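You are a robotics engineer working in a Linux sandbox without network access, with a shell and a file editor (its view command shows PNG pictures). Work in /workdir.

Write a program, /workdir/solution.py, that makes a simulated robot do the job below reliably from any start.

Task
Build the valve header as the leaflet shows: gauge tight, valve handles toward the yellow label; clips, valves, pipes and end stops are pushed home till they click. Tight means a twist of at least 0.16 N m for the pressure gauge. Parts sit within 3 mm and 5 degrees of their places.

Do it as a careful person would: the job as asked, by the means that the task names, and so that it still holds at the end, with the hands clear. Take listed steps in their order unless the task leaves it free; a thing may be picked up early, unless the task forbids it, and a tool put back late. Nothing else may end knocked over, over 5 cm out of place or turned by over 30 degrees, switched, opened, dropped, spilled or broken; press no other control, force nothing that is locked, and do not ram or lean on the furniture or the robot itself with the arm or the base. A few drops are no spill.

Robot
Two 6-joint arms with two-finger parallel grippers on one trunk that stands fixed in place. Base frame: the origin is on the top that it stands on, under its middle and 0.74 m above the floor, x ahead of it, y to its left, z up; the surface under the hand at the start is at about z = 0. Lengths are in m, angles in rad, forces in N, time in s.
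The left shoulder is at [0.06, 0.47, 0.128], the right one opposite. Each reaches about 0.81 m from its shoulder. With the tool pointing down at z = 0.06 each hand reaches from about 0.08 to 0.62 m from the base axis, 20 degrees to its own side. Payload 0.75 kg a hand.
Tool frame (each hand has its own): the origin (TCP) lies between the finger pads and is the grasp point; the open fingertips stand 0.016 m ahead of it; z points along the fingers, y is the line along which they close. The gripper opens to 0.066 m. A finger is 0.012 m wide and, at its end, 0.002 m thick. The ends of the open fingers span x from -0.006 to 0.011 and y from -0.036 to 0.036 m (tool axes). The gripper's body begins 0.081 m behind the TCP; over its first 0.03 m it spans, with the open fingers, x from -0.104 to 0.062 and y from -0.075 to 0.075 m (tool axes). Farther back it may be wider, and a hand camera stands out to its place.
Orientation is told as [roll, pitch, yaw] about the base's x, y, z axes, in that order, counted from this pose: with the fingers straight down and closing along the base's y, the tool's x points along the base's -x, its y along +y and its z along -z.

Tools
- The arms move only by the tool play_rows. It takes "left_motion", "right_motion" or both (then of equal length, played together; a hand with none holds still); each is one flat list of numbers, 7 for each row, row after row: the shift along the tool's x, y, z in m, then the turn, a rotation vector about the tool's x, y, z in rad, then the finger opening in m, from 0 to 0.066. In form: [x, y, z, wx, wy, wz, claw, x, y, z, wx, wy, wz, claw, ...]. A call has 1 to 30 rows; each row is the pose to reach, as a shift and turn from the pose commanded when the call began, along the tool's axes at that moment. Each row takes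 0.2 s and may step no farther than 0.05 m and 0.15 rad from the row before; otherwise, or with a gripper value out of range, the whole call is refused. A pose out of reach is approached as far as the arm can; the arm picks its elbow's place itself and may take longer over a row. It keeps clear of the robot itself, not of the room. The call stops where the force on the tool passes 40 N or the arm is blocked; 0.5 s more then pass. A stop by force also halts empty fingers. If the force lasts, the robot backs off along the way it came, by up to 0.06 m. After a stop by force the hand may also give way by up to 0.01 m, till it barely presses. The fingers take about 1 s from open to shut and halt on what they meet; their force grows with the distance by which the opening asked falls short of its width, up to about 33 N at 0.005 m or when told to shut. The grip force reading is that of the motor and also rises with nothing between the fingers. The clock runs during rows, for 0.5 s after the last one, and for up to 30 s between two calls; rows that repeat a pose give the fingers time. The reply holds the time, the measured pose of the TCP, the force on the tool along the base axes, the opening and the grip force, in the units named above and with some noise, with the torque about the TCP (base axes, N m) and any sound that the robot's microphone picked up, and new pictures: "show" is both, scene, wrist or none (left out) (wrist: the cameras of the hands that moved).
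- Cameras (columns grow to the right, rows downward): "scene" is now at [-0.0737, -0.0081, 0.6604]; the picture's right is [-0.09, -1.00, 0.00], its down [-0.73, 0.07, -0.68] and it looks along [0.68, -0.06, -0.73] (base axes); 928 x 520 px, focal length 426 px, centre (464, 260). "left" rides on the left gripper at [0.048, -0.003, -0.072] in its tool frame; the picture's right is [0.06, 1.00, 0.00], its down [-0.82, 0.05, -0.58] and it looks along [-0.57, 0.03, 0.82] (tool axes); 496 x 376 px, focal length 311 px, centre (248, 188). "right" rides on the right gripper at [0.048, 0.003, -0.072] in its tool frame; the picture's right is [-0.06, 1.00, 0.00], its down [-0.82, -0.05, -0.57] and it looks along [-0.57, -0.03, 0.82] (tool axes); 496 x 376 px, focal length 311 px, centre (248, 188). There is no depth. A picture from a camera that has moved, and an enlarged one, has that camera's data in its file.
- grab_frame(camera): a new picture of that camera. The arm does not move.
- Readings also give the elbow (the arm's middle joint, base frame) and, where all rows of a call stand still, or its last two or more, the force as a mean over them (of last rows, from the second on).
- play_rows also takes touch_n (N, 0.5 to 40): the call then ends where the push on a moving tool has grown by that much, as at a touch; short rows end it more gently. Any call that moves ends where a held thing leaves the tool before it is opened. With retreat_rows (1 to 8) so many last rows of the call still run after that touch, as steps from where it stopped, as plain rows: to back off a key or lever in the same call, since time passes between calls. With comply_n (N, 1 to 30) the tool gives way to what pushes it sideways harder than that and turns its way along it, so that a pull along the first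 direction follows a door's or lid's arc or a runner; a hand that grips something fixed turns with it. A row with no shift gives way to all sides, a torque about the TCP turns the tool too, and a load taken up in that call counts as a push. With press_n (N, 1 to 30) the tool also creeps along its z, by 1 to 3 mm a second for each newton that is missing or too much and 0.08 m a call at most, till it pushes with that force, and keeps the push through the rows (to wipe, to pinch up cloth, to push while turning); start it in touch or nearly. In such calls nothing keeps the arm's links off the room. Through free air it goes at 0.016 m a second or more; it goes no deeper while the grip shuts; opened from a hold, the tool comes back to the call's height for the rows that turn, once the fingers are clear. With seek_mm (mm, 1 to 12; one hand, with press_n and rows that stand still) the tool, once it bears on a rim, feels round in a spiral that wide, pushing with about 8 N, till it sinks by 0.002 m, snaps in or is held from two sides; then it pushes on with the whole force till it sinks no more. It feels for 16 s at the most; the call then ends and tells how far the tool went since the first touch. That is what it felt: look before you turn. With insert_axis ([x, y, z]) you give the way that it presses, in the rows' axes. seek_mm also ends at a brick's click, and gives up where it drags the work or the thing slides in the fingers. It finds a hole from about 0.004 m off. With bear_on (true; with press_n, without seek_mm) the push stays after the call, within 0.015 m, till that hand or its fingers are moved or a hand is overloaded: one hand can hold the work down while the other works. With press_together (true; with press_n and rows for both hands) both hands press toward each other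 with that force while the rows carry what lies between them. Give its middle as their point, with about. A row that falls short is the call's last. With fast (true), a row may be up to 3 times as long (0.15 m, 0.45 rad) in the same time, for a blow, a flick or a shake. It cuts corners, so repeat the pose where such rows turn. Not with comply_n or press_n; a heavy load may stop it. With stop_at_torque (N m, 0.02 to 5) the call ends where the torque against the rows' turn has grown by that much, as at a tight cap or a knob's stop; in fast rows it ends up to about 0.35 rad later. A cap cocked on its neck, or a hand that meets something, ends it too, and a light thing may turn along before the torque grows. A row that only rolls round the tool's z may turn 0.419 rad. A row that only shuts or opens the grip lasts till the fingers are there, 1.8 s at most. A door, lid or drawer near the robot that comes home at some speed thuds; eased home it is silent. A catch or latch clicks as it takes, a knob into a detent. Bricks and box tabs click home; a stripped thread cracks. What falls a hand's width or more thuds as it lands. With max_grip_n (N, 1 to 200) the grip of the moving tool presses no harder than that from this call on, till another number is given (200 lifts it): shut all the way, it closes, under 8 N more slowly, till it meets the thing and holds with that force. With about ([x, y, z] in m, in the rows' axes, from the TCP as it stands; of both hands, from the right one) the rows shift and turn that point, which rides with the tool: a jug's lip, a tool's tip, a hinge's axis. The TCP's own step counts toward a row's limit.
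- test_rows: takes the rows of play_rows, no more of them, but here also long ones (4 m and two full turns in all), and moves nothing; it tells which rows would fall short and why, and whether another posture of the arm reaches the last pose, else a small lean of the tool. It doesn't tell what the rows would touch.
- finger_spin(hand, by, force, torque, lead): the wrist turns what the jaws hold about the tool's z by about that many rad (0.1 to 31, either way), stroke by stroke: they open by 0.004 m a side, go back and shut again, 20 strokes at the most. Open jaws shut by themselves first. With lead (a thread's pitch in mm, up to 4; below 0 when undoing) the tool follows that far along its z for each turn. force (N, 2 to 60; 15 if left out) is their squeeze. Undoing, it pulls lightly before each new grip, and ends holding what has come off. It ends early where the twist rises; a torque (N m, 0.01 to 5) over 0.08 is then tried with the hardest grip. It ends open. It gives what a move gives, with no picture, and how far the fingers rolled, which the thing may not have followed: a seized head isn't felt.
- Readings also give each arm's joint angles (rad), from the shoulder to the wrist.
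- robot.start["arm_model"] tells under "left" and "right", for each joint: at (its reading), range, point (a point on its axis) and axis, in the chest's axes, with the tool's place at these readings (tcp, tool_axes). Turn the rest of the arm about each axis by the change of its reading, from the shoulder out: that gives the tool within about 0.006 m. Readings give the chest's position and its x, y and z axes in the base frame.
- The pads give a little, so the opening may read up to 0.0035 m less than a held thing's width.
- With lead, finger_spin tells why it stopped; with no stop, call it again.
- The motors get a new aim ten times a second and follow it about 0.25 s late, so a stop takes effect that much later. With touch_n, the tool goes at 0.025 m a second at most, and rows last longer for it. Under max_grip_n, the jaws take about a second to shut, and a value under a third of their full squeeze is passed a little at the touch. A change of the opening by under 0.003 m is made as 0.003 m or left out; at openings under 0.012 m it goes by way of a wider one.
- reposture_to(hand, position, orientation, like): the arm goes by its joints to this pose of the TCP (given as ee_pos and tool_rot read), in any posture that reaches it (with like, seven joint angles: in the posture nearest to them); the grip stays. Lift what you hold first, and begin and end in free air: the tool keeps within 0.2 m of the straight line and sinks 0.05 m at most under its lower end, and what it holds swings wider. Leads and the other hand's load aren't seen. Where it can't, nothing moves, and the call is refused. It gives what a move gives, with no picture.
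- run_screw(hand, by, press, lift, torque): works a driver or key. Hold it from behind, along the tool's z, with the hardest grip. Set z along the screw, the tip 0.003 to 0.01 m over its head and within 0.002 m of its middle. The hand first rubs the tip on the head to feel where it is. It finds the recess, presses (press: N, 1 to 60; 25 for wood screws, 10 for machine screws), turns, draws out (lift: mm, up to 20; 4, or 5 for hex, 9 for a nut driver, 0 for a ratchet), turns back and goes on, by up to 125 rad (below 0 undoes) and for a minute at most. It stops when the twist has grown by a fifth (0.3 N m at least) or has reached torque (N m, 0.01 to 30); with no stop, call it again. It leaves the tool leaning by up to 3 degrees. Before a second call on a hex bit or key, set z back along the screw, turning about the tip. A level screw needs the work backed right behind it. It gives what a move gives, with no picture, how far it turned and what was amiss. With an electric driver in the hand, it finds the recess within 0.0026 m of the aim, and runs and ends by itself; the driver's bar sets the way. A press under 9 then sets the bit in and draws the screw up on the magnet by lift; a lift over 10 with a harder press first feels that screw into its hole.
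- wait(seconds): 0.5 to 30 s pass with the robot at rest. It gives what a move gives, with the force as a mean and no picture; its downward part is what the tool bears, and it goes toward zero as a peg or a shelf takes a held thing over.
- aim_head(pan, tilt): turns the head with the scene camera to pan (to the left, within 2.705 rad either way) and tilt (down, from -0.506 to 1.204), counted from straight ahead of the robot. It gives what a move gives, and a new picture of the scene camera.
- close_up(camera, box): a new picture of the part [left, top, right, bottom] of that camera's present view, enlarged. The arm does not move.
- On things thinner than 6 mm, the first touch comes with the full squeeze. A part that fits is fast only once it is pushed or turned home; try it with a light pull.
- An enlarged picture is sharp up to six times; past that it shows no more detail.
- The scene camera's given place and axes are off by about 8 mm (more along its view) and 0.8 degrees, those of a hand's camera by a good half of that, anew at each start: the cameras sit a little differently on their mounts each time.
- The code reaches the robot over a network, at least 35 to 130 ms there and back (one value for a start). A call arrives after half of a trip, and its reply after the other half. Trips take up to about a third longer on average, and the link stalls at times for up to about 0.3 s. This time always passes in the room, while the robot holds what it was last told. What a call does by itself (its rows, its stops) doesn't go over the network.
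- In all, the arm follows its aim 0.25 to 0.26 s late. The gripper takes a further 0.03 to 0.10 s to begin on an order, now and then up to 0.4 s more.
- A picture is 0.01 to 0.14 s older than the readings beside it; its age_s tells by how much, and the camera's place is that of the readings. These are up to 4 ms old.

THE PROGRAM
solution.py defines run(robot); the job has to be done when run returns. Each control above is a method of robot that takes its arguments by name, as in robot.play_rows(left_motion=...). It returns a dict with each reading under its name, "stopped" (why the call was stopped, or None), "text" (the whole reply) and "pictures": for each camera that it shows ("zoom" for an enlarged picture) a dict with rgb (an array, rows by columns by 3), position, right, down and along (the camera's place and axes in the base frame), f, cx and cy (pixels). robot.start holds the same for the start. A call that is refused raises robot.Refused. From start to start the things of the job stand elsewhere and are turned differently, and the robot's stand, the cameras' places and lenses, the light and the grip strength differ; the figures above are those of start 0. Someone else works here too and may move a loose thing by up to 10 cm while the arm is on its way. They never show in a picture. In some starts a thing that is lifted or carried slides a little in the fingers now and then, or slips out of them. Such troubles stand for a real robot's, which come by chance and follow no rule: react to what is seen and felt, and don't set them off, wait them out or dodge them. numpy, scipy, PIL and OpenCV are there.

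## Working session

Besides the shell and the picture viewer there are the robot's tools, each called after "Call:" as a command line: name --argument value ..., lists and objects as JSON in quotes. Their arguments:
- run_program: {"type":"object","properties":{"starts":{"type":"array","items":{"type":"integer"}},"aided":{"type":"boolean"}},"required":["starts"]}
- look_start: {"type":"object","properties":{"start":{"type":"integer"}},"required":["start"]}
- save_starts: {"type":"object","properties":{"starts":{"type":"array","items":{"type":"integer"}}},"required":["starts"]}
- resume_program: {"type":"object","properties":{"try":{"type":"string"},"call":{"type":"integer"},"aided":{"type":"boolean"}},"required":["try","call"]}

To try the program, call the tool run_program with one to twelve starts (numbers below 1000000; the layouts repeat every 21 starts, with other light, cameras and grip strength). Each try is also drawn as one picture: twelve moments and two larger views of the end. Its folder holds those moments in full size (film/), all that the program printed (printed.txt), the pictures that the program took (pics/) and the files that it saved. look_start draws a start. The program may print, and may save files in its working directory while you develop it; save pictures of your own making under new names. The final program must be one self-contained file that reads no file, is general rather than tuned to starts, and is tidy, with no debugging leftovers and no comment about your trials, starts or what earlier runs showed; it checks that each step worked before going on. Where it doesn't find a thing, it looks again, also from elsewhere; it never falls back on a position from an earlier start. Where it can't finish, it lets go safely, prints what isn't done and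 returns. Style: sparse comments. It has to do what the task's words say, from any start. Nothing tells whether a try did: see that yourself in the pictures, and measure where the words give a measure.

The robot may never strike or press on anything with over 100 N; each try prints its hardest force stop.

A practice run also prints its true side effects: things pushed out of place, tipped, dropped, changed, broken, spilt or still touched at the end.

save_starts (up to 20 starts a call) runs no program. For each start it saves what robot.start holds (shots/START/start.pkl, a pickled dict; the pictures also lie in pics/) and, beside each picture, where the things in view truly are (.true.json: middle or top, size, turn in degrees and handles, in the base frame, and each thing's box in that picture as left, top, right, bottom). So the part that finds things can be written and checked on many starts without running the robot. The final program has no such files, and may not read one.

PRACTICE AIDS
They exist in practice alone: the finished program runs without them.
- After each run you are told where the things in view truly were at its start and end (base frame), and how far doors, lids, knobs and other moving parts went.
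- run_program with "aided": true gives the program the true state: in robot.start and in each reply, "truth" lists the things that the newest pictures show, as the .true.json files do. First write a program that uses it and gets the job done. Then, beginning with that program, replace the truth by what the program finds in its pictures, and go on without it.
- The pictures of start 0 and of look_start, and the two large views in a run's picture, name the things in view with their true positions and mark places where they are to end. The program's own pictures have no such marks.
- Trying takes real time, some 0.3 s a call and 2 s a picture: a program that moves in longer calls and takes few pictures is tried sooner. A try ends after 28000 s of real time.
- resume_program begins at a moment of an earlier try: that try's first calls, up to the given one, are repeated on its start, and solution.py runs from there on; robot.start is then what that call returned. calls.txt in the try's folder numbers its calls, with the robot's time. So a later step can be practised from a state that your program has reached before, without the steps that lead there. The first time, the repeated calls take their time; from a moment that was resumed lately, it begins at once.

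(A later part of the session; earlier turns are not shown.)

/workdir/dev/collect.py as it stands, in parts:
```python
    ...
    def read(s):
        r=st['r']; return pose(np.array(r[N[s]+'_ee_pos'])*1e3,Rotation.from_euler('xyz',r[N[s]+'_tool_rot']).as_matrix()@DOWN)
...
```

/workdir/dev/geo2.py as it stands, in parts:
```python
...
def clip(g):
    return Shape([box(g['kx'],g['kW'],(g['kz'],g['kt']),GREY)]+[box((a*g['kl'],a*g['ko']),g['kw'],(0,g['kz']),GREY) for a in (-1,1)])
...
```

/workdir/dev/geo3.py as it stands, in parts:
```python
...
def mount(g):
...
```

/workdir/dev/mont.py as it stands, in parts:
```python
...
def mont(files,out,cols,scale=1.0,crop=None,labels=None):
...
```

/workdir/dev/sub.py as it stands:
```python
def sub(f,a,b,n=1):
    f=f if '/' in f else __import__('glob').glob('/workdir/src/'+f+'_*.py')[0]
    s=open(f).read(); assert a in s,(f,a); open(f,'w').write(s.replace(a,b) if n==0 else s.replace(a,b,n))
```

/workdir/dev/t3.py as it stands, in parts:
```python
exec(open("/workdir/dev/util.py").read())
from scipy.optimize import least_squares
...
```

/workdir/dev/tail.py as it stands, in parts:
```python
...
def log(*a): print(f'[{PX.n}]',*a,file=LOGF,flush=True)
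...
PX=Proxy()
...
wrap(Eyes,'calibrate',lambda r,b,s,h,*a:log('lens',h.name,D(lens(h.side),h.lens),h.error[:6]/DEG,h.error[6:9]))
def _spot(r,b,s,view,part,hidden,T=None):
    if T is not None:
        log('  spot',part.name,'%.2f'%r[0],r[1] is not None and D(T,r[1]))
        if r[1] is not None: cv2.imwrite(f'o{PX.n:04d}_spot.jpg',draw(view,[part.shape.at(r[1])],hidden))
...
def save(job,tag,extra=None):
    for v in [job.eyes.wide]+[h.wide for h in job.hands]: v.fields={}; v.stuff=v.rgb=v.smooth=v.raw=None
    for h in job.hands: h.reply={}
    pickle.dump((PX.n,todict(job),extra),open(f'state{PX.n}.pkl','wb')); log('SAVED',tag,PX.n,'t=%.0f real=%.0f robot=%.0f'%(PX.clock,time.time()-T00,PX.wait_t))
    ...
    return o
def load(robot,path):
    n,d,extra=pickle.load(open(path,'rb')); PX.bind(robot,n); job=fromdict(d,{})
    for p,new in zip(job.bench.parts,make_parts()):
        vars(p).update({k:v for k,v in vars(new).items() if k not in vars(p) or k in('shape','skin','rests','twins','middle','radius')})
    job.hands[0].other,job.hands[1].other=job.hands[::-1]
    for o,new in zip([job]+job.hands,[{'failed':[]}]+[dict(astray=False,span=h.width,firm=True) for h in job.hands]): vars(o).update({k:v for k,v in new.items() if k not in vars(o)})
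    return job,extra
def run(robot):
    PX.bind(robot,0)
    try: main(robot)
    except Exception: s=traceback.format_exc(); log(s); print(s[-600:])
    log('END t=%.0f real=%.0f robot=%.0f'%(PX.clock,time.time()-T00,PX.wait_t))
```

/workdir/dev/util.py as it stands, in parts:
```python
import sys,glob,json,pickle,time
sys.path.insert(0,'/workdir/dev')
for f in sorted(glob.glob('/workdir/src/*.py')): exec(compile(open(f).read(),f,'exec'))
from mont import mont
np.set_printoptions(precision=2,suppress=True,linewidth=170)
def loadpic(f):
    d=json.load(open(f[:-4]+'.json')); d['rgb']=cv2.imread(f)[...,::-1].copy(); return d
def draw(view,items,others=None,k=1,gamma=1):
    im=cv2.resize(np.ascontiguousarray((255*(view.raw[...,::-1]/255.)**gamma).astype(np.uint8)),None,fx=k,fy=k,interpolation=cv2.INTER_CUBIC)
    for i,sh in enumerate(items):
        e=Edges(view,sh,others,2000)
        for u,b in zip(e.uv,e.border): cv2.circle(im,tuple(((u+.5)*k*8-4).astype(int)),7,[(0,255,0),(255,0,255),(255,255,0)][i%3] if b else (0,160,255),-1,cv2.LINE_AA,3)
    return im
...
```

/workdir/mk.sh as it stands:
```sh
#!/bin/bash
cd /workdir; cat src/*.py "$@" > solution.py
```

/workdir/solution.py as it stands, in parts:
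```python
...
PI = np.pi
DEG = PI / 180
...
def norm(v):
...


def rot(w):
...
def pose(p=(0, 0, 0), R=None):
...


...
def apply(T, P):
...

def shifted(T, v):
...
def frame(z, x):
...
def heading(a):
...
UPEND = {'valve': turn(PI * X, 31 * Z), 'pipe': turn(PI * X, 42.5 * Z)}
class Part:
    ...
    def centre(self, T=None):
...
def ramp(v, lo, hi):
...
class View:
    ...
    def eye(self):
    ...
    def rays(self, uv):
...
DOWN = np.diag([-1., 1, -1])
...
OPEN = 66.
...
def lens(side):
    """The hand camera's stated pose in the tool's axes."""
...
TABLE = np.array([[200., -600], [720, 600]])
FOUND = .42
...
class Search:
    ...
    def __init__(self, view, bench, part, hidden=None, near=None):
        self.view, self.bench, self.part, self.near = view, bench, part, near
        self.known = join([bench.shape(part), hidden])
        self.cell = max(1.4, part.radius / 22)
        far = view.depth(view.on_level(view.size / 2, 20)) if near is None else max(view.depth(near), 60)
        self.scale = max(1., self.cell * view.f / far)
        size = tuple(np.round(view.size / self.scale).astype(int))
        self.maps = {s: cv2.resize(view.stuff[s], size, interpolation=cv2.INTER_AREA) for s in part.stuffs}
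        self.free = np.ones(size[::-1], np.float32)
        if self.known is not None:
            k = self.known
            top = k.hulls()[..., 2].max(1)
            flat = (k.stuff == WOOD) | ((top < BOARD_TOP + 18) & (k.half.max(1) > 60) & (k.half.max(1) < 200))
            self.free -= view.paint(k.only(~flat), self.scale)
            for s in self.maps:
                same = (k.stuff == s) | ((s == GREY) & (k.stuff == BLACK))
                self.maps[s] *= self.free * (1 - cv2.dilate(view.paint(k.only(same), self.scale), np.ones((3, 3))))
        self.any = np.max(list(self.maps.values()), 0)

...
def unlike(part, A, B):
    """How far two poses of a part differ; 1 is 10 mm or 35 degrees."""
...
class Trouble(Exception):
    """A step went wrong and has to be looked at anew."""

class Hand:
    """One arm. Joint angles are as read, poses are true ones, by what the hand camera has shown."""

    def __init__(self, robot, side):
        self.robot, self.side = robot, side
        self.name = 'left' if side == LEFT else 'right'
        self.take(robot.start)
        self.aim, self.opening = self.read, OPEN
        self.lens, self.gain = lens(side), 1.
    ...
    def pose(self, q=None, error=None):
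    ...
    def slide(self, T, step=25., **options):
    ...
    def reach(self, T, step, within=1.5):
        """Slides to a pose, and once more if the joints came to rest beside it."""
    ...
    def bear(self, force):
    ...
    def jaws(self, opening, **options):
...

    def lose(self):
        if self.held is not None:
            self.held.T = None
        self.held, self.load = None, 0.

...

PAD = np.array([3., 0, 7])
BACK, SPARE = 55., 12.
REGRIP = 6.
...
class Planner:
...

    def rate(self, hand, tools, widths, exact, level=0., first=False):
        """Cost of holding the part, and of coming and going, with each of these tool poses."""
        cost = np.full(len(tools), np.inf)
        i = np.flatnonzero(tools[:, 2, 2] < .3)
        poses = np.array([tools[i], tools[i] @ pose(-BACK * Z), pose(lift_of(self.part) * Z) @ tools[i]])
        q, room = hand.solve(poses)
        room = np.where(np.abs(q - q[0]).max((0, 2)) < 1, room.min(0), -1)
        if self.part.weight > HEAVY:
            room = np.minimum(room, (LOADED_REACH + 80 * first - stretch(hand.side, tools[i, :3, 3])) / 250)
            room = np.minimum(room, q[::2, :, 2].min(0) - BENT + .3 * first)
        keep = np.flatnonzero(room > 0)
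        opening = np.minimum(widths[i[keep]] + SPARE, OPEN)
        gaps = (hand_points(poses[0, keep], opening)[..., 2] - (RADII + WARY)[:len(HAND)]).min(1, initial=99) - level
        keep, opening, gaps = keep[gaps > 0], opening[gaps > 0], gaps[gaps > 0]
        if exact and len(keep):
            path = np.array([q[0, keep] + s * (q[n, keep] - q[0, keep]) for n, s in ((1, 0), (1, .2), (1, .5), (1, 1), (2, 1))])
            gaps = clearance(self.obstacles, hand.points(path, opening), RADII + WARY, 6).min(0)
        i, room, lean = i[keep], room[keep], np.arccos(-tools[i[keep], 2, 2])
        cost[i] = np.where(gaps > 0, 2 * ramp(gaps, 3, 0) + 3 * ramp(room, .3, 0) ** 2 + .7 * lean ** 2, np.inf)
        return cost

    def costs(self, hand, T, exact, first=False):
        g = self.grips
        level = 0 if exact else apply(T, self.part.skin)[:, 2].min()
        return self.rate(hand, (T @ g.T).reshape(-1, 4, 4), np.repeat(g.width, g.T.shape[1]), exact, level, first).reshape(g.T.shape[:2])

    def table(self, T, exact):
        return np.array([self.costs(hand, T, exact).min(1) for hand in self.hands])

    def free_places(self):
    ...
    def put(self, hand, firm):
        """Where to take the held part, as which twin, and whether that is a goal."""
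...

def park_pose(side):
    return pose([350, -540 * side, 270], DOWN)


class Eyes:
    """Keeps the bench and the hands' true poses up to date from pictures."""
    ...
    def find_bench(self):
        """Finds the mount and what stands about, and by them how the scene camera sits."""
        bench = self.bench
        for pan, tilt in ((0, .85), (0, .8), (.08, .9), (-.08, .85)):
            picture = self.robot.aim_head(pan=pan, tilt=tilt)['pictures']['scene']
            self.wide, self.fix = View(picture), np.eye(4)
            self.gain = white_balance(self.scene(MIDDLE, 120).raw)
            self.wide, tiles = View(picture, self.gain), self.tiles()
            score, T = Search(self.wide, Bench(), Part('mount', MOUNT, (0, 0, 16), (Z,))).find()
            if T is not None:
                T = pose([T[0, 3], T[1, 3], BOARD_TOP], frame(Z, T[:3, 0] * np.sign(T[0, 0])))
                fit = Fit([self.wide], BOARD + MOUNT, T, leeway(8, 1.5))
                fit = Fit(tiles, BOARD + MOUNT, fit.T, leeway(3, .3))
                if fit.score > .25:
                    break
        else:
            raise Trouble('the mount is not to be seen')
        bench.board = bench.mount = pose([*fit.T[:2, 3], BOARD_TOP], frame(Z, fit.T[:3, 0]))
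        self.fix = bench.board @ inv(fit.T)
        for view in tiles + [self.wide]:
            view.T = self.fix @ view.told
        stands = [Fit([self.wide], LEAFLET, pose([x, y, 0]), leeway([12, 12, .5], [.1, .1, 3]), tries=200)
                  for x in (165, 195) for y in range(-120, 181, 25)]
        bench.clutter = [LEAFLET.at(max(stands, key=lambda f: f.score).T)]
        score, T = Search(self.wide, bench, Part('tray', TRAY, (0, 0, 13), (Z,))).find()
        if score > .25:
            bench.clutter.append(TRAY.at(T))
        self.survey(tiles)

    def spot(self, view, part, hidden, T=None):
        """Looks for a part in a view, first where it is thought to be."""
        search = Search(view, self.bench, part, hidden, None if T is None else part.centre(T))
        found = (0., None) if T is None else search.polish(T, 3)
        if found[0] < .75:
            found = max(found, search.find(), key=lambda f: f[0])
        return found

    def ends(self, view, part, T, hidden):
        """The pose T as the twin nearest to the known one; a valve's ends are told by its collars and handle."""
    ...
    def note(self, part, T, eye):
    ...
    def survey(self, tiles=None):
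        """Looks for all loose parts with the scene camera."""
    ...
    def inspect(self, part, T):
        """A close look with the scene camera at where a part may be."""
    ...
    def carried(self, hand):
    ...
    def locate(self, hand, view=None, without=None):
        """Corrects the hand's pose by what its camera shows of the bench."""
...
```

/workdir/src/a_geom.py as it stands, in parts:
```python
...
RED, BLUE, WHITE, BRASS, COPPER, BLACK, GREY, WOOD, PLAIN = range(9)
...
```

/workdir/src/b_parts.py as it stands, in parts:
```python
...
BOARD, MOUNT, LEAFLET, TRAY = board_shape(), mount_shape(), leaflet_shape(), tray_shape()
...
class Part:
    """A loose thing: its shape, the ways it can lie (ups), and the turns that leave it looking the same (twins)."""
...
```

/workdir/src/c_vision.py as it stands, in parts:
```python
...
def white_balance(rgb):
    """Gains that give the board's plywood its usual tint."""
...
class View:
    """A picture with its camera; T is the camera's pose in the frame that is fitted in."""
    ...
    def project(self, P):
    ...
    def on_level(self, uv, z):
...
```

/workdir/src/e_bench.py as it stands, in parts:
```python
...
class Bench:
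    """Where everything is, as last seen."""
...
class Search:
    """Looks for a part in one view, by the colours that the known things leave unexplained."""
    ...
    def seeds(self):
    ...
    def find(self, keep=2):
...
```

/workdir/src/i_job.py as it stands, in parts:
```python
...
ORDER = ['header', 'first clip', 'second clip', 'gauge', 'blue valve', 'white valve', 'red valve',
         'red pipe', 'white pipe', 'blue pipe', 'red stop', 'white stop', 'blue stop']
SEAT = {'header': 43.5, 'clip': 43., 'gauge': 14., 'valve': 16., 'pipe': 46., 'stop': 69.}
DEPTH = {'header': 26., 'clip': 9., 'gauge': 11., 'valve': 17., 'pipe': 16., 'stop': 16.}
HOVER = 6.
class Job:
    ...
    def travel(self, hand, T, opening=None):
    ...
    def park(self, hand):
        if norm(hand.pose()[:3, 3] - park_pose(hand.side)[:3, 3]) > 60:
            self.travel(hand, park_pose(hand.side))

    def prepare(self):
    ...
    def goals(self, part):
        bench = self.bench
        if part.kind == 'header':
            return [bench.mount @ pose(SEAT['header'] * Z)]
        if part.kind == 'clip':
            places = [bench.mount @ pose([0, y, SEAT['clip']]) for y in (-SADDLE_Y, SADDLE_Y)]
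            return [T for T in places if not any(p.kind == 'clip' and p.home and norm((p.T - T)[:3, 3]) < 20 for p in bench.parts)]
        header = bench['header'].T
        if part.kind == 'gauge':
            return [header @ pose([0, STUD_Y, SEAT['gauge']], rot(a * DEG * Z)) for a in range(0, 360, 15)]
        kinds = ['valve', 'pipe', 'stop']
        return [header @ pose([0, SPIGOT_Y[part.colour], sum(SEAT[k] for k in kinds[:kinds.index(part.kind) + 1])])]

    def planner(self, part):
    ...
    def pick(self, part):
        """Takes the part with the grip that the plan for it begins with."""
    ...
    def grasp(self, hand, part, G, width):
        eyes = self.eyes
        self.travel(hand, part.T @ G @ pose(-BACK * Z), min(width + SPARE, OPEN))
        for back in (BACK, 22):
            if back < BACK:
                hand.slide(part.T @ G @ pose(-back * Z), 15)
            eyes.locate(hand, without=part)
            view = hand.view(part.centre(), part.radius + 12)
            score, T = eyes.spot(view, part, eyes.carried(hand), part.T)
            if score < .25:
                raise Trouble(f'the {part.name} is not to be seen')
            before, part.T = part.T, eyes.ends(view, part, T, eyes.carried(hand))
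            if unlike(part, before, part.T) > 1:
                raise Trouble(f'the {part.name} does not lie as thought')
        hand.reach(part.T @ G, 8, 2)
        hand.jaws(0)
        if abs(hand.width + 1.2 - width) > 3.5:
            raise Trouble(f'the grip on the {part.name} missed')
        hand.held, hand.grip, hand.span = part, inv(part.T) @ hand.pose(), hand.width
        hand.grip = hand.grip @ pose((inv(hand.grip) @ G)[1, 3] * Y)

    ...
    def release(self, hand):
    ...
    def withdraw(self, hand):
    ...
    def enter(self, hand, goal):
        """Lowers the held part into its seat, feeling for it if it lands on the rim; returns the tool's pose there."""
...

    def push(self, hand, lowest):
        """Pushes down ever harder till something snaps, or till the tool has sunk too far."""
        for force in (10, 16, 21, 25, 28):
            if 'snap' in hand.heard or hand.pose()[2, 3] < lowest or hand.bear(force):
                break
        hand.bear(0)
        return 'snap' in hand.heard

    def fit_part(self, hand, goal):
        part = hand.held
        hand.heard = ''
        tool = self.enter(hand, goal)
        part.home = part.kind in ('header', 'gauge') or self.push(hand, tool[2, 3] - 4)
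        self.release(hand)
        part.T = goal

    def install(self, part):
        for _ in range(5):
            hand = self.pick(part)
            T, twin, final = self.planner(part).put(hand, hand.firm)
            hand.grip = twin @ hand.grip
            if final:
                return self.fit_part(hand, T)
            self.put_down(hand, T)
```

```bash
cd /workdir; for s in 0 7; do echo == $s; grep -v '^  File\|^    ' runs/030_start$s/log.txt | cut -c1-170 | tail -32; done; echo == 9;  grep -v '^  File\|^    ' runs/030_start9/log.txt | cut -c1-200 | tail -75
```

```text
== 0
[0]   header (array([565.2,  38.8,  30.2]), array([ 0.1,  0. , 10. ]))
[0]   blue pipe (array([362.6, 279. ,  56.5]), array([-0. , -0.1, 10. ]))
[0]   white pipe (array([438.4, 278.3,  56.5]), array([-0., -0., 10.]))
[0]   red pipe (array([512.4, 276.9,  56.4]), array([-0.1,  0. , 10. ]))
[0]   blue valve (array([ 285.9, -201.9,   11.6]), array([ 1.4,  9.9, -0.1]))
[0]   white valve (array([619.2, -67.5,  26. ]), array([ 9.3, -3.7,  0.2]))
[0]   red valve (array([ 591.1, -245.1,   25.5]), array([ 2.9,  9.6, -0. ]))
[0]   gauge (array([593.5, 351.5,  52. ]), array([-0., -0., 10.]))
[0]   first clip (array([603.3, 249.3,  26.1]), array([-0., -0., 10.]))
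[0]   second clip (array([ 546.3, -199.9,   26.1]), array([-0., -0., 10.]))
[0]   blue stop (array([ 470.3, -277.8,   24.6]), array([ 0.1, -0. , 10. ]))
[0]   white stop (array([516.8, 361.9,  24.5]), array([ 0., -0., 10.]))
[0]   red stop (array([ 465.6, -342.9,   10.7]), array([ 0.1, -0.1, 10. ]))
[0]   locate left 0.50 n254 [-6.7 -1.6 -1. ][0.5 0.9 0. ]
[0]   locate left 0.43 n324 [-0.3 -1.4 -0.9][ 0.3  0.3 -0.3]
[0]   locate left 0.45 n295 [-0.2 -0.7 -0.1][-0.1 -0.  -0.1]
[0] lens left [ 0.7 -0.9  1.1][ 0.   0.3 -0.1] [0.8 0.1 0.  0.1 1.  0.8] [ 0.5 -1.  -0.6]
[0]   locate right 0.46 n313 [-7.1 -9.7  0.9][-1.   0.7 -2.6]
[0]   locate right 0.45 n281 [-1.   0.1 -0.9][-0.2 -0.1  0.3]
[0]   locate right 0.53 n276 [0.3 1.  0.2][ 0.1 -0.1  0.1]
[0] lens right [-2.7  3.8  2.7][-0.   0.3 -0.1] [-0.  -0.3  0.4 -0.3  1.1  2.2] [-5.4 -4.4 -0.9]
[0] SAVED prepared 0 t=0 real=58 robot=0
[0] plan header left w 15.8 firm True cost 4.0 z [ 6.8 -1.9 -7.1] at [565.2  38.8  30.2] 0s
[0]   locate left 0.33 n206 [ 2.7 -0.5 -1.2][-0.1 -0.4 -0.3]
[0]   spot header 0.68 [ 0.6 -0.2  0. ][0.7 0.  0.1]
[0]     slide [-0.9  1.5 -1.5][0.2 0.2 0.1] F [-2.9  3.6 -1.2] load 0.0
[0]   locate left 0.33 n145 [ 0.4  0.3 -0.5][-0.1 -0.1  0.1]
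[0]   spot header 0.61 [ -0.8 -46.4  -0.3][  2.2  -0.3 179.4]
[0] Traceback (most recent call last):
<run_path>.Trouble: the header does not lie as thought

[0] END t=0 real=72 robot=0
== 7
[0]   ends white valve 0.44 0.40 lead 0.04 [-3.6  9.3 -0.2]
[0]   ends red valve 0.46 0.37 lead 0.10 [7.3 6.8 0.1]
[0] mount [423.9  58.1  14. ] clutter [array([208.4,  38.5, 135.8]), array([304.3, 508.7,   1.5])]
[0]   header (array([571.4,  53.7,  30.6]), array([ 0.2, -0. , 10. ]))
[0]   blue pipe (array([370.2, 293.7,  56.5]), array([-0.,  0., 10.]))
[0]   white pipe (array([445.9, 293.7,  56.5]), array([ 0., -0., 10.]))
[0]   red pipe (array([519.6, 292.1,  56.5]), array([-0.1,  0. , 10. ]))
[0]   blue valve (array([ 329.5, -127. ,   25.9]), array([-1.6,  9.9, -0.1]))
[0]   white valve (array([ 460.6, -245.3,   25.9]), array([-3.6,  9.3, -0.2]))
[0]   red valve (array([520.8, -76.9,  25.8]), array([7.3, 6.8, 0.1]))
[0]   gauge (array([599.4, 366.8,  52.4]), array([-0.4,  0. , 10. ]))
[0]   first clip (array([542.5, 349.8,  26. ]), array([ 0., -0., 10.]))
[0]   second clip (array([627.5,  29.3,  26.1]), array([-0.1, -0. , 10. ]))
[0]   blue stop (array([ 338.6, -349.4,   10.6]), array([ 0.1,  0. , 10. ]))
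[0]   white stop (array([472.2, 398.4,  24.5]), array([ 0., -0., 10.]))
[0]   red stop (array([ 361.7, -371.3,   12.1]), array([ 2.5,  9.7, -0.1]))
[0]   locate left 0.49 n281 [-1.9 13.  -1.7][-0.1  2.6  0.9]
[0]   locate left 0.42 n289 [-0.5 -1.7  2.2][-0.3  0.9 -0.6]
[0]   locate left 0.47 n293 [ 1.1 -1.2  0.1][-0.1  0.  -0.3]
[0] lens left [-6.6 -4.3  2.6][-0.   0.1 -0.2] [-0.6 -0.1 -0.3  2.1  2.4  0.5] [ 5.6  8.9 -2. ]
[0]   locate right 0.47 n437 [-0.4 11.5  0.3][-0.6 -2.3 -1.6]
[0]   locate right 0.43 n358 [ 0.6  0.9 -3.4][-1.  -0.7  0.1]
[0]   locate right 0.48 n341 [-1.8  0.  -0.2][ 0.3 -0.2  0.3]
[0] lens right [ 4.4 -3.3 -0.1][0.5 0.2 0.2] [ 1.   0.4 -0.1 -3.1 -1.2  1.4] [-5.  10.3  0.8]
[0] SAVED prepared 0 t=0 real=62 robot=0
[0] plan header left w 15.8 firm True cost 4.0 z [ 6.7 -1.9 -7.2] at [571.4  53.7  30.6] 0s
[0]   locate left 0.20 n116 [ 0.4  0.6 -0.4][-0.1 -0.1  0.2]
[0]   spot header 0.87 [14.6 72.7 -0.6][ 0.4 -0.3  0.5]
[0] Traceback (most recent call last):
<run_path>.Trouble: the header does not lie as thought

[0] END t=0 real=70 robot=0
== 9
[0]   locate left 0.44 n351 [ 0.2 -1.7  0. ][-0.2  0.  -0. ]
[0] lens left [-2.1 -2.8  2. ][-0.1  0.3 -0.2] [ 0.9  0.5 -0.9 -3.1 -0.7  3.1] [-1.4 -6.1 -1.2]
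[0]   locate right 0.50 n337 [ 4.5 -7.1  0.5][0.6 2.4 0.3]
[0]   locate right 0.48 n290 [-0.5  0.5  0.6][0.1 0.2 0.3]
[0]   locate right 0.49 n292 [0.7 0.1 0.3][ 0.1  0.1 -0.1]
[0] lens right [-4.   2.6  1.8][-0.   0.1  0. ] [-1.   0.2 -0.5  2.3  1.3 -0.7] [ 5.7 -4.3 -0.3]
[0] SAVED prepared 0 t=0 real=55 robot=0
[0] plan header left w 15.8 firm True cost 4.2 z [ 6.1 -3.5 -7.1] at [579.1  42.7  30.9] 0s
[0]   locate left 0.36 n100 [ 1.5 -1.9 -1.2][-0.2 -0.4 -0.6]
[0]   spot header 0.67 [1.1 0.8 0. ][ 0.9 -0.1 -0. ]
[0]     slide [-0.3  2.1  0.6][-0.2  0.   0. ] F [-0.8 -0.1  0.4] load 0.0
[0]   locate left 0.42 n55 [-0.9 -0.3 -0.4][-0.   0.  -0.1]
[0]   spot header 0.65 [ 0.5 -0.3 -0. ][-0.3 -0.3 -0.4]
[0]     slide [ 0.4  0.5 -0.2][0.  0.4 0.4] F [-0.2 -0.3 -1.3] load 0.0
[0]     jaws 0 -> 15.5 32.8
[0]     slide [-0.4 -1.6 -0.2][-0.2 -0.  -0.2] F [-0.7  1.1 -0.2] load 0.0
[0]     slide [ 0.8 -2.4  2. ][-0.  -0.3 -0.2] F [ 0.7 -1.  -6.5] load 5.3
[0]   grip 0.40 w15.5 [ 2.4 -0.5  1.5][-0.1  1.8  1. ] 
[0]  put True [430.6  45.8  57.5] z [ 6.  -3.4 -7.3] 0s
[0]   grip 0.38 w15.5 [-0.   0.   0.3][-0.1  0.1 -0. ] 
[0]   locate left 0.57 n175 [-0.   0.3  0.2][0.1 0.1 0.4]
[0]     slide [ 0.7  1.4 -1.8][ 0.1 -0.   0.3] F [-1.7  3.  -8.1] load 5.3
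[0]   held 0.44 off [-1.6  1.1 -2.7] tilt [ 2.2 -0. ] yaw 0.6 dgrip [-0.7  0.5 -1. ][-0.7 -2.  -0.7] 
[0]      fits [0.44, 0.62, 0.38, 0.42] [array([ 0.3, -0.5, -0.5]), array([-0.4,  0.1,  0.5]), array([ 0. , -0.6, -0.5])]
[0]     slide [-0.3 -0.1  0.7][-0.2 -0.1  0.1] F [ 0.8  0.6 -7.5] load 5.3
[0]   held 0.44 off [-1.4 -0.7 -1.3] tilt [-0.2  0.3] yaw 0.2 dgrip [-0.1  0.1  0.2][-0.2  0.  -0.1] 
[0]      fits [0.44, 0.64, 0.38, 0.47] [array([ 0.4, -0.3, -0.2]), array([0.2, 0.1, 1.2]), array([-0.2, -0.6, -0.9])]
[0]     slide [-0.5  0.2 -0.1][-0.  -0.  -0.1] F [-0.5  1.2 -7.7] load 5.3
[0]   held 0.38 off [-0.1 -0.3 -1.6] tilt [-2.2 -0.1] yaw 0.1 dgrip [ 0.6 -0.4  1. ][0.8 2.1 0.7] 
[0]      fits [0.38, 0.64, 0.38, 0.46] [array([ 0.4, -0.3, -0.2]), array([0.3, 0.1, 1.1]), array([-0.3, -0.8, -0.9])]
[0]     slide [ 0.5 -1.1  0.3][-0.1  0.1  0.2] F [ 1.2 -2.9 -8. ] load 5.3
[0]     slide [1.7 0.7 0.9][-0.2 -0.1 -0.2] F [ 3.3 -6.4 -7.4] load 5.3
[0]     slide [-0.1 -0.7  1.4][-0.2 -0.3 -0.3] F [ 4.8 -7.1 -5.1] load 5.3
[0]     jaws 29.0 -> 29.6 0.1
[0]     slide [ 0.5 -1.9  2.5][-0.2 -0.1 -0.1] F [ 1.6 -2.6 -0.2] load 0.0
[0] SAVED header 0 t=0 real=108 robot=0
[0] plan first clip left w 45 firm True cost 0.0 z [ -0.    0.1 -10. ] at [523.7 174.6  26.2] 0s
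[0]   locate left 0.28 n229 [-0.5  0.4 -1.5][ 0.1  0.1 -0.1]
[0]   spot first clip 0.74 [ 1.7 -0.5 -0.3][-0.6 -0.8 -1.1]
[0]     slide [-1.   1.8 -3.7][ 0.2  0.2 -0.2] F [ 6.8 -4.4 -1. ] load 0.0
[0]   locate left 0.32 n133 [-0.5  0.5 -2.2][ 0.2 -0.1  0.1]
[0]   spot first clip 0.67 [ 1.9  1.1 -0. ][ 0.2 -0.2  0.1]
[0]     slide [-0.8  1.6 -2.4][ 0.2  0.3 -0. ] F [-6.7  4.8 -2.2] load 0.0
[0]     slide [1.1 0.7 1.1][-0.1 -0.2  0.3] F [-3.4  2.6 -1.2] load 0.0
[0]     jaws 0 -> 44.7 33.1
[0]     slide [ 0.8 -0.3 -1.4][ 0. -0.  0.] F [ 7.  -4.8 -0.3] load 0.0
[0]   grip 0.39 w44.7 [ 0.7 -0.   0.8][-0.2  2.8 -0.4] 
[0]  put True [429.9 171.1  57. ] z [ -0.   -0.5 -10. ] 0s
[0]   grip 0.42 w44.7 [0.2 0.1 2.4][-0.3  0.7 -0.2] 
[0]   locate left 0.44 n295 [-0.   0.2  0.8][ 0.  -0.1  0.3]
[0]     slide [-0.5 -1.6 -0.5][-0.   0.2  0. ] F [ 1.8 -1.6  0.3] load 0.0
[0]   held 0.43 off [-1.5 -2.1 -0.9] tilt [0.4 1. ] yaw 0.2 dgrip [-0.3 -0.1  0.2][ 0.  -1.1  0.1] 
[0]      fits [0.43, 0.43, 0.28, 0.32] [array([ 0.3, -0.1, -0.7]), array([-0.4,  0.3,  0.2]), array([-0.1,  0.1, -0.1])]
[0]     slide [-0.3  1.  -1.5][0.3 0.3 0.4] F [-2.   1.1 -1.5] load 0.0
[0]   held 0.44 off [-0.8  0.1 -2.6] tilt [ 0.5 -0.2] yaw 0.6 dgrip [-0.1 -0.   0.1][-0.1 -0.  -0.1] 
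[0]      fits [0.44, 0.41, 0.28, 0.31] [array([ 0.4, -0.1, -0.9]), array([-0.7,  0.8, -0.4]), array([ 0.1, -0.4, -0.2])]
[0]     slide [1.7 0.3 1.1][ 0.  -0.  -0.1] F [ 2.1 -1.7  1.6] load 0.0
[0]     slide [ 1.  -0.2  9.1][-0.5 -0.6 -0. ] F [ 5.5 -2.9  9.1] load 0.0
[0]     seek [-2.5  1.9 -6. ][-0.9 -2.2 -0. ] F [-2.8  2.2 -0.2] 0s
[0]     slide [ 0.3 -0.   4. ][-0.1 -0.1  0.1] F [-2.6  1.6  5.9] load 0.0
[0]     bear 10 [ 0.   0.  -0.1][0.1 0.1 0. ] F [-5.8  3.3 18. ] 
[0]     bear 16 [ 0.   0.1 -0. ][ 0.  0. -0.] F [-2.8  0.3 26.4] 
[0]     bear 21 [ 0.1  0.1 -0.5][ 0.1  0.1 -0.1] F [ 0.9 -1.9 31.6] 
[0]     bear 25 [ 0.  -0.4 -2.2][ 0.2 -0.1 -0.2] F [-2.9  0.8 35.5] snap
[0]     bear 0 [ 0.1 -0.4  0.2][ 0.4  0.3 -0.2] F [-8.   5.9 -3.5] snap
[0]     jaws 58.400000000000006 -> 58.8 0.1
[0]     slide [ 0.2  1.  -2.2][0.1 0.1 0.2] F [ 3.4 -1.7 -0.3] load 0.0
[0] SAVED first clip 0 t=0 real=170 robot=0
[0] plan second clip right w 45 firm True cost 5.0 z [ 2.2  7.9 -5.6] at [634.5 -29.7  26.3] 0s
[0]   locate right 0.31 n106 [ 0.2 -3.4 -1. ][-0.2 -0.1 -0.5]
[0]   spot second clip 0.36 [18.5 33.8 18.2][159.7 -43.3   1.7]
[0] Traceback (most recent call last):
<run_path>.Trouble: the second clip does not lie as thought

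[0] END t=0 real=176 robot=0
```

```bash
cd /workdir; ls runs/030_start1/pics | grep png | head -8 | tr '\n' ' '; ls runs/030_start9/pics | grep png | tail -2; python3 dev/mont.py view/a.png 2 1.05 $(ls runs/030_start1/pics/*scene.png | sed -n 2p) $(ls runs/030_start1/pics/*zoom.png | head -1) runs/030_start9/o0000_spot.jpg runs/030_start9/o0000_loc0.jpg
```

```text
000_left.png 000_right.png 000_scene.png 003_scene.png 004_zoom.png 005_zoom.png 006_zoom.png 007_scene.png 114_right.png
115_zoom.png
```

View /workdir/view/a.png

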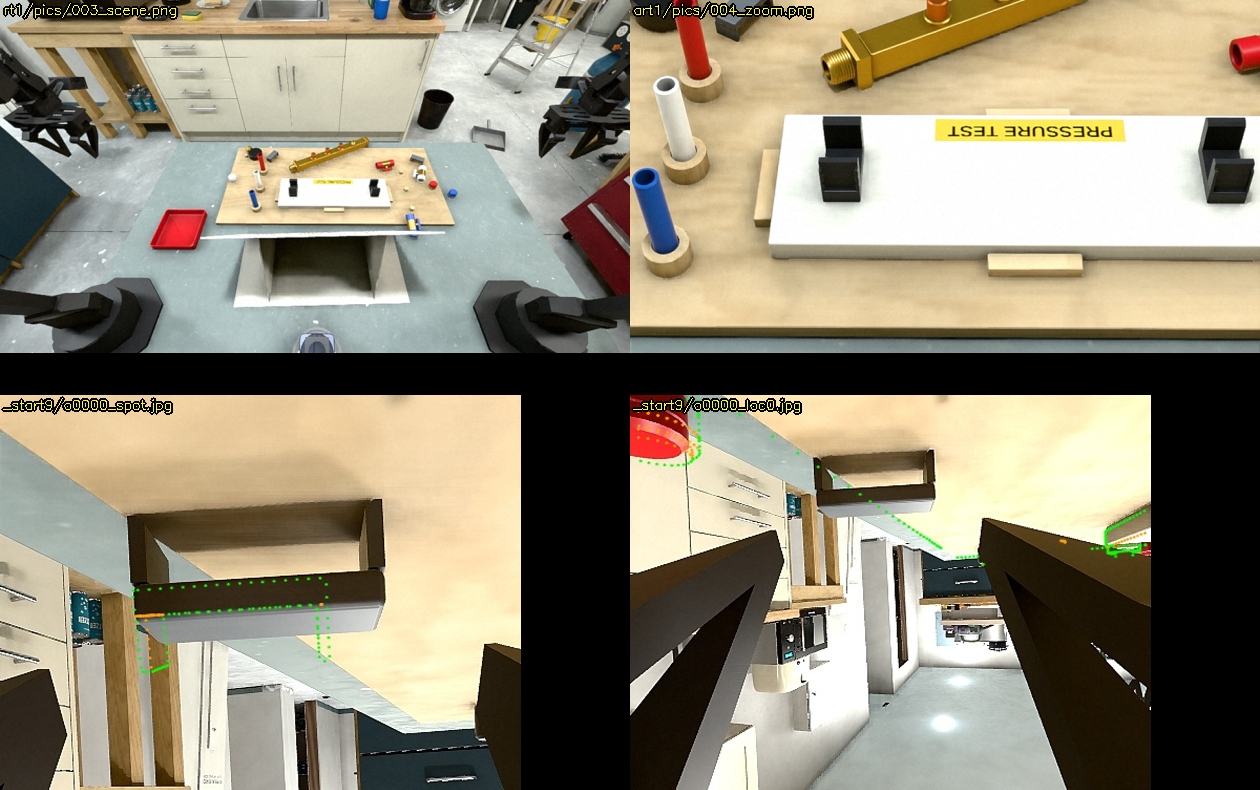

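```bash
cd /workdir; cat > dev/t.py <<'E'
exec(open('dev/util.py').read())
d='runs/030_start1/pics/'
g=white_balance(loadpic(d+'004_zoom.png')['rgb']); print(g)
wide=View(loadpic(d+'003_scene.png'),g); tiles=[View(loadpic(d+f'00{i}_zoom.png'),g) for i in (5,6)]
s=Search(wide,Bench(),Part('mount', MOUNT, (0, 0, 16), (Z,))); print([wide.on_level(u,25) for u in s.seeds()])
score,T=s.find(); print(score,T)
mont([np.dstack([(wide.stuff[k]*255).astype(np.uint8) for k in (WHITE,BRASS,BLACK)])[150:400,250:750]],'view/a.png',1,2)
E
python3 dev/t.py
```

```text
[1.02 1.01 1.  ]
[]
0.0 None
```

```bash
cd /workdir; cat > dev/t.py <<'E'
exec(open('dev/util.py').read())
for d in sorted(glob.glob('runs/030_start*/pics/'))+['runs/013_start2/pics/']:
    g=white_balance(loadpic(d+'004_zoom.png')['rgb'])
    wide=View(loadpic(d+'003_scene.png'),g); tiles=[View(loadpic(d+f'00{i}_zoom.png'),g) for i in (5,6)]
    p=Part('mount', MOUNT, (0, 0, 16), (Z,)); s=Search(wide,Bench(),p); uv=wide.project(np.array([425,-50,30.]))/s.scale
    print(d,s.scale,s.cell,[round(float(cv2.GaussianBlur(m,(0,0),p.radius/s.cell/2.5)[int(uv[1]),int(uv[0])]),3) for m in s.maps.values()])
    for st in ([WHITE],[WHITE,BLACK]):
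        p.stuffs=st; s=Search(wide,Bench(),p); score,T=s.find(); print('  ',st,[wide.on_level(u,25)[:2].round() for u in s.seeds()],score,T is not None and (T[:3,3],T[:2,0]))
E
python3 dev/t.py
```

```text
runs/030_start0/pics/ 4.085204667859857 8.15019139865505 [0.378, 0.066, 0.039]
   [2] [array([403.,  54.])] 0.8126942864299984 (array([420.08,  43.37,  14.03]), array([ 1.  , -0.01]))
   [2, 5] [array([728., 397.])] 0.11251113895876862 (array([803.38, 441.49,  13.99]), array([ 1.  , -0.01]))
runs/030_start1/pics/ 3.578797319119577 8.15019139865505 [0.44, 0.1, 0.026]
   [2] [array([393., -66.])] 0.8293264892399556 (array([415.31, -56.93,  14.  ]), array([ 1., -0.]))
   [2, 5] [array([669., 225.])] 0.12561274488573881 (array([787.98, 381.26,  13.99]), array([1., 0.]))
runs/030_start7/pics/ 3.222891885855228 8.15019139865505 [0.368, 0.053, 0.052]
   [2] [array([404.,  65.])] 0.6719489869418795 (array([434.69,  55.54,  14.  ]), array([ 1.  , -0.02]))
   [2, 5] [] 0.0 False
runs/030_start9/pics/ 3.425653572495004 8.15019139865505 [0.383, 0.055, 0.043]
   [2] [array([414.,  61.])] 0.6767041922561547 (array([444.77,  43.57,  14.01]), array([1.  , 0.01]))
   [2, 5] [] 0.0 False
runs/013_start2/pics/ 3.8223195954627034 8.15019139865505 [0.357, 0.055, 0.037]
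   [2] [array([404.,  60.])] 0.8309277898823941 (array([433.62,  67.24,  14.01]), array([ 1.  , -0.01]))
   [2, 5] [] 0.0 False
```

```bash
cd /workdir; python3 - <<'E'
exec(open('dev/sub.py').read())
sub('h',"            score, T = Search(self.wide, Bench(), Part('mount', MOUNT, (0, 0, 16), (Z,))).find()\n","            score, T = Search(self.wide, Bench(), mount).find()\n")
sub('h',"        bench = self.bench\n        for pan, tilt in","        bench, mount = self.bench, Part('mount', MOUNT, (0, 0, 16), (Z,))\n        mount.stuffs = [WHITE]\n        for pan, tilt in")
sub('h','''        if found[0] < .75:
            found = max(found, search.find(), key=lambda f: f[0])
        return found
''','''        if found[0] < enough:
            score, A = search.find()
            if score > found[0] + .12 * (T is not None and A is not None and unlike(part, A, T) > 1):
                return score, A
        return found
''')
sub('h',"def spot(self, view, part, hidden, T=None):","def spot(self, view, part, hidden, T=None, enough=.75):")
sub('i',"eyes.carried(hand), part.T)\n            if score","eyes.carried(hand), part.T, .75 if back == BACK else .35)\n            if score")
sub('e','''        self.maps = {s: cv2.resize(view.stuff[s], size, interpolation=cv2.INTER_AREA) for s in part.stuffs}
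''','''        cells = (np.dstack(np.meshgrid(*map(np.arange, size))) + .5) * self.scale
        P = view.on_level(cells, 25)[..., :2]
        table = (view.rays(cells)[..., 2] < 0) & (P > TABLE[0] - 60).all(-1) & (P < TABLE[1] + 80).all(-1) | (near is not None)
        self.maps = {s: cv2.resize(view.stuff[s], size, interpolation=cv2.INTER_AREA) * table for s in part.stuffs}
''')
sub('g','''+ .7 * lean ** 2, np.inf)
''','''+ .7 * lean ** 2, np.inf)
        if look:
            cost += 4 * ramp(tools[:, 2, :3] @ hand.lens[:3, 2], -.65, -.1)
''')
sub('g',"def rate(self, hand, tools, widths, exact, level=0., first=False):","def rate(self, hand, tools, widths, exact, level=0., first=False, look=False):")
sub('g',"def costs(self, hand, T, exact, first=False):","def costs(self, hand, T, exact, first=False, look=True):")
sub('g',"exact, level, first).reshape","exact, level, first, look).reshape")
sub('g','''    def table(self, T, exact):
        return np.array([self.costs(hand, T, exact).min(1) for hand in self.hands])
''','''    def table(self, T, exact, look=False):
        return np.array([self.costs(hand, T, exact, False, look).min(1) for hand in self.hands])
''')
s=open('src/i_job.py').read()
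i=s.index('    def push(')
s=s[:i]+'''    def push(self, hand, lowest):
        """Pushes down ever harder till something snaps, or till the tool has sunk too far."""
        force = 7.
        for reading in (23, 30, 34, 37, 42, None):
            if 'snap' in hand.heard or hand.pose()[2, 3] < lowest or hand.bear(force) or reading is None:
                break
            force += np.clip((reading - hand.force[2]) / 1.45, 1.5, 10)
        hand.bear(0)
        return 'snap' in hand.heard

    def press(self, hand, part):
        """Presses a part home with the tips of the shut fingers."""
        top = apply(part.T, part.skin)[:, 2].max()
        tip = np.r_[part.T[:2, 3], top]
        turns = [rot(lean * DEG * heading(a)) @ rot(yaw * Z) @ DOWN for lean in (0, 10, 20)
                 for a in np.arange(0, 2 * PI, PI / 4 if lean else 7) for yaw in np.arange(0, 2 * PI, PI / 6)]
        tools = np.array([pose(tip - R @ TIP, R) for R in turns])
        cost = self.planner(part).rate(hand, tools, np.full(len(tools), -SPARE), True, look=True) + 8 * (1 + tools[:, 2, 2])
        if not np.isfinite(cost.min()):
            return False
        tool = tools[cost.argmin()]
        self.travel(hand, shifted(tool, 22 * Z), 0)
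        self.eyes.locate(hand)
        hand.reach(shifted(tool, 5 * Z), 5)
        hand.slide(shifted(tool, -5 * Z), 1.5, learn=False)
        done = self.push(hand, tool[2, 3] - 16)
        self.withdraw(hand)
        return done

    def fit_part(self, hand, goal):
        part = hand.held
        hand.heard, hand.firm = '', False
        tool = self.enter(hand, goal)
        done = part.kind in ('header', 'gauge') or self.push(hand, tool[2, 3] - 4)
        self.release(hand)
        part.T = goal
        part.home = done or self.press(hand, part)
        if not part.home:
            part.T, part.lead = goal @ UPEND.get(part.kind, np.eye(4)), .3
            raise Trouble('it does not snap home')

    def advance(self, part):
        """Takes the part one step on: to its place, or to where it can be taken anew."""
        hand = next((h for h in self.hands if h.held is part), None)
        if hand is None:
            if part.T is None:
                self.search(part)
            hand = self.pick(part)
        T, twin, final = self.planner(part).put(hand, hand.firm)
        hand.grip = twin @ hand.grip
        (self.fit_part if final else self.put_down)(hand, T)

    def search(self, part):
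        """Looks for a part that the head does not see with the hand cameras."""
        for hand, (x, y) in itertools.product(self.hands, ((380, 380), (480, 260), (480, 60), (370, 120))):
            self.park(hand.other)
            self.travel(hand, pose([x, -y * hand.side, 260], frame([.45, .25 * hand.side * (y < 300), -1], -X)), OPEN)
            view = self.eyes.locate(hand)
            score, T = self.eyes.spot(view, part, self.eyes.carried(hand))
            if score > .2:
                view = hand.view(part.centre(T), part.radius + 20)
                score, T = self.eyes.spot(view, part, self.eyes.carried(hand), T)
            if score > FOUND:
                return self.eyes.note(part, self.eyes.ends(view, part, T, self.eyes.carried(hand)), view.eye)
        raise Trouble(f'the {part.name} is not to be found')

    def clear(self):
        """Takes the empty hands out of the way and looks at the bench."""
        for hand in self.hands:
            if hand.held is None:
                self.park(hand)
        self.eyes.survey()

    def recover(self, part):
        for hand in self.hands:
            if hand.width < hand.span - 8:
                hand.lose()
            if hand.held is not None:
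                hand.slide(shifted(hand.pose(), 25 * Z), 5)
                return
            if norm(hand.pose()[:3, 3] - park_pose(hand.side)[:3, 3]) > 60:
                hand.jaws(hand.width + SPARE)
                self.withdraw(hand)
        self.clear()
        if part.T is not None and not self.eyes.inspect(part, part.T):
            part.T = None

    def install(self, part):
        self.failed, faults = [], 0
        for _ in range(20):
            try:
                if faults:
                    faults = 0
                    self.recover(part)
                self.advance(part)
            except Trouble as why:
                print(f'{part.name}: {why}')
                faults += 1
            if part.home:
                return self.clear()
        raise Trouble(f'the {part.name} could not be fitted')
'''
s=s.replace("'clip': 43.,","'clip': 44.5,").replace("'clip': 9.,","'clip': 7.5,")
open('src/i_job.py','w').write(s)
sub('g',"PAD = np.array([3., 0, 7])\n","PAD, TIP = np.array([3., 0, 7]), np.array([3., 0, 15])\n")
sub('i',"""        if norm(hand.pose()[:3, 3] - park_pose(hand.side)[:3, 3]) > 60:
            self.travel(hand, park_pose(hand.side))""","""        if not hand.parked():
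            self.travel(hand, park_pose(hand.side))""")
sub('i',"if norm(hand.pose()[:3, 3] - park_pose(hand.side)[:3, 3]) > 60:","if not hand.parked():")
sub('h','''def park_pose(side):
    return pose([350, -540 * side, 270], DOWN)


''','')
sub('f','''class Hand:''','''def park_pose(side):
    return pose([350, -540 * side, 270], DOWN)


class Hand:''')
sub('f','''    def lose(self):''','''    def parked(self):
        return norm((self.pose() - park_pose(self.side))[:3, 3]) < 60

    def lose(self):''')
sub('dev/tail.py',"def _spot(r,b,s,view,part,hidden,T=None):","def _spot(r,b,s,view,part,hidden,T=None,*a):")
sub('dev/tail.py',"    try: main(robot)","    try: main(robot if RESUME else PX)")
sub('dev/tail.py',"def run(robot):","""RESUME=False
class Done(BaseException): pass
def print(*a,**k):
    if k: return __import__('builtins').print(*a,**k)
    log('PRINT',*a); FAULTS.append(a)
    if len(FAULTS)>MAXF: raise Done
FAULTS=[]; MAXF=8
def run(robot):""")
sub('dev/tail.py',"    except Exception: s=traceback.format_exc(); log(s); print(s[-600:])","    except Done: log('DONE')\n    except Exception: s=traceback.format_exc(); log(s); print(s[-200:],flush=True)")
sub('dev/tail.py',"def load(robot,path):\n","def load(robot,path):\n    robot=getattr(robot,'r',robot)\n")
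sub('dev/tail.py',"main(robot if RESUME else PX)","main(PX)")
E
cat > dev/x.py <<'E'
def main(robot):
    job=Job(robot); job.prepare(); save(job,'prepared')
    for n in ORDER[:4]:
        job.install(job.bench[n]); save(job,n)
E
./mk.sh dev/tail.py dev/x.py; python3 -c "import py_compile;py_compile.compile('solution.py')"; python3 -m pyflakes solution.py 2>&1 | head
cat > dev/S <<'E'
#!/bin/bash
for d in /workdir/runs/$1*/; do echo "== $(basename $d)"; grep -E '^\[[0-9]+\] (plan| put|PRINT|SAVED|END|DONE|   !|    seek|NOTE)|Error|Trouble' $d/log.txt | grep -v "heard: snap\|went since" | cut -c1-${W:-130} | tail -${2:-60}; done
E
chmod +x dev/S
```

```text
python3.13: No module named pyflakes
```

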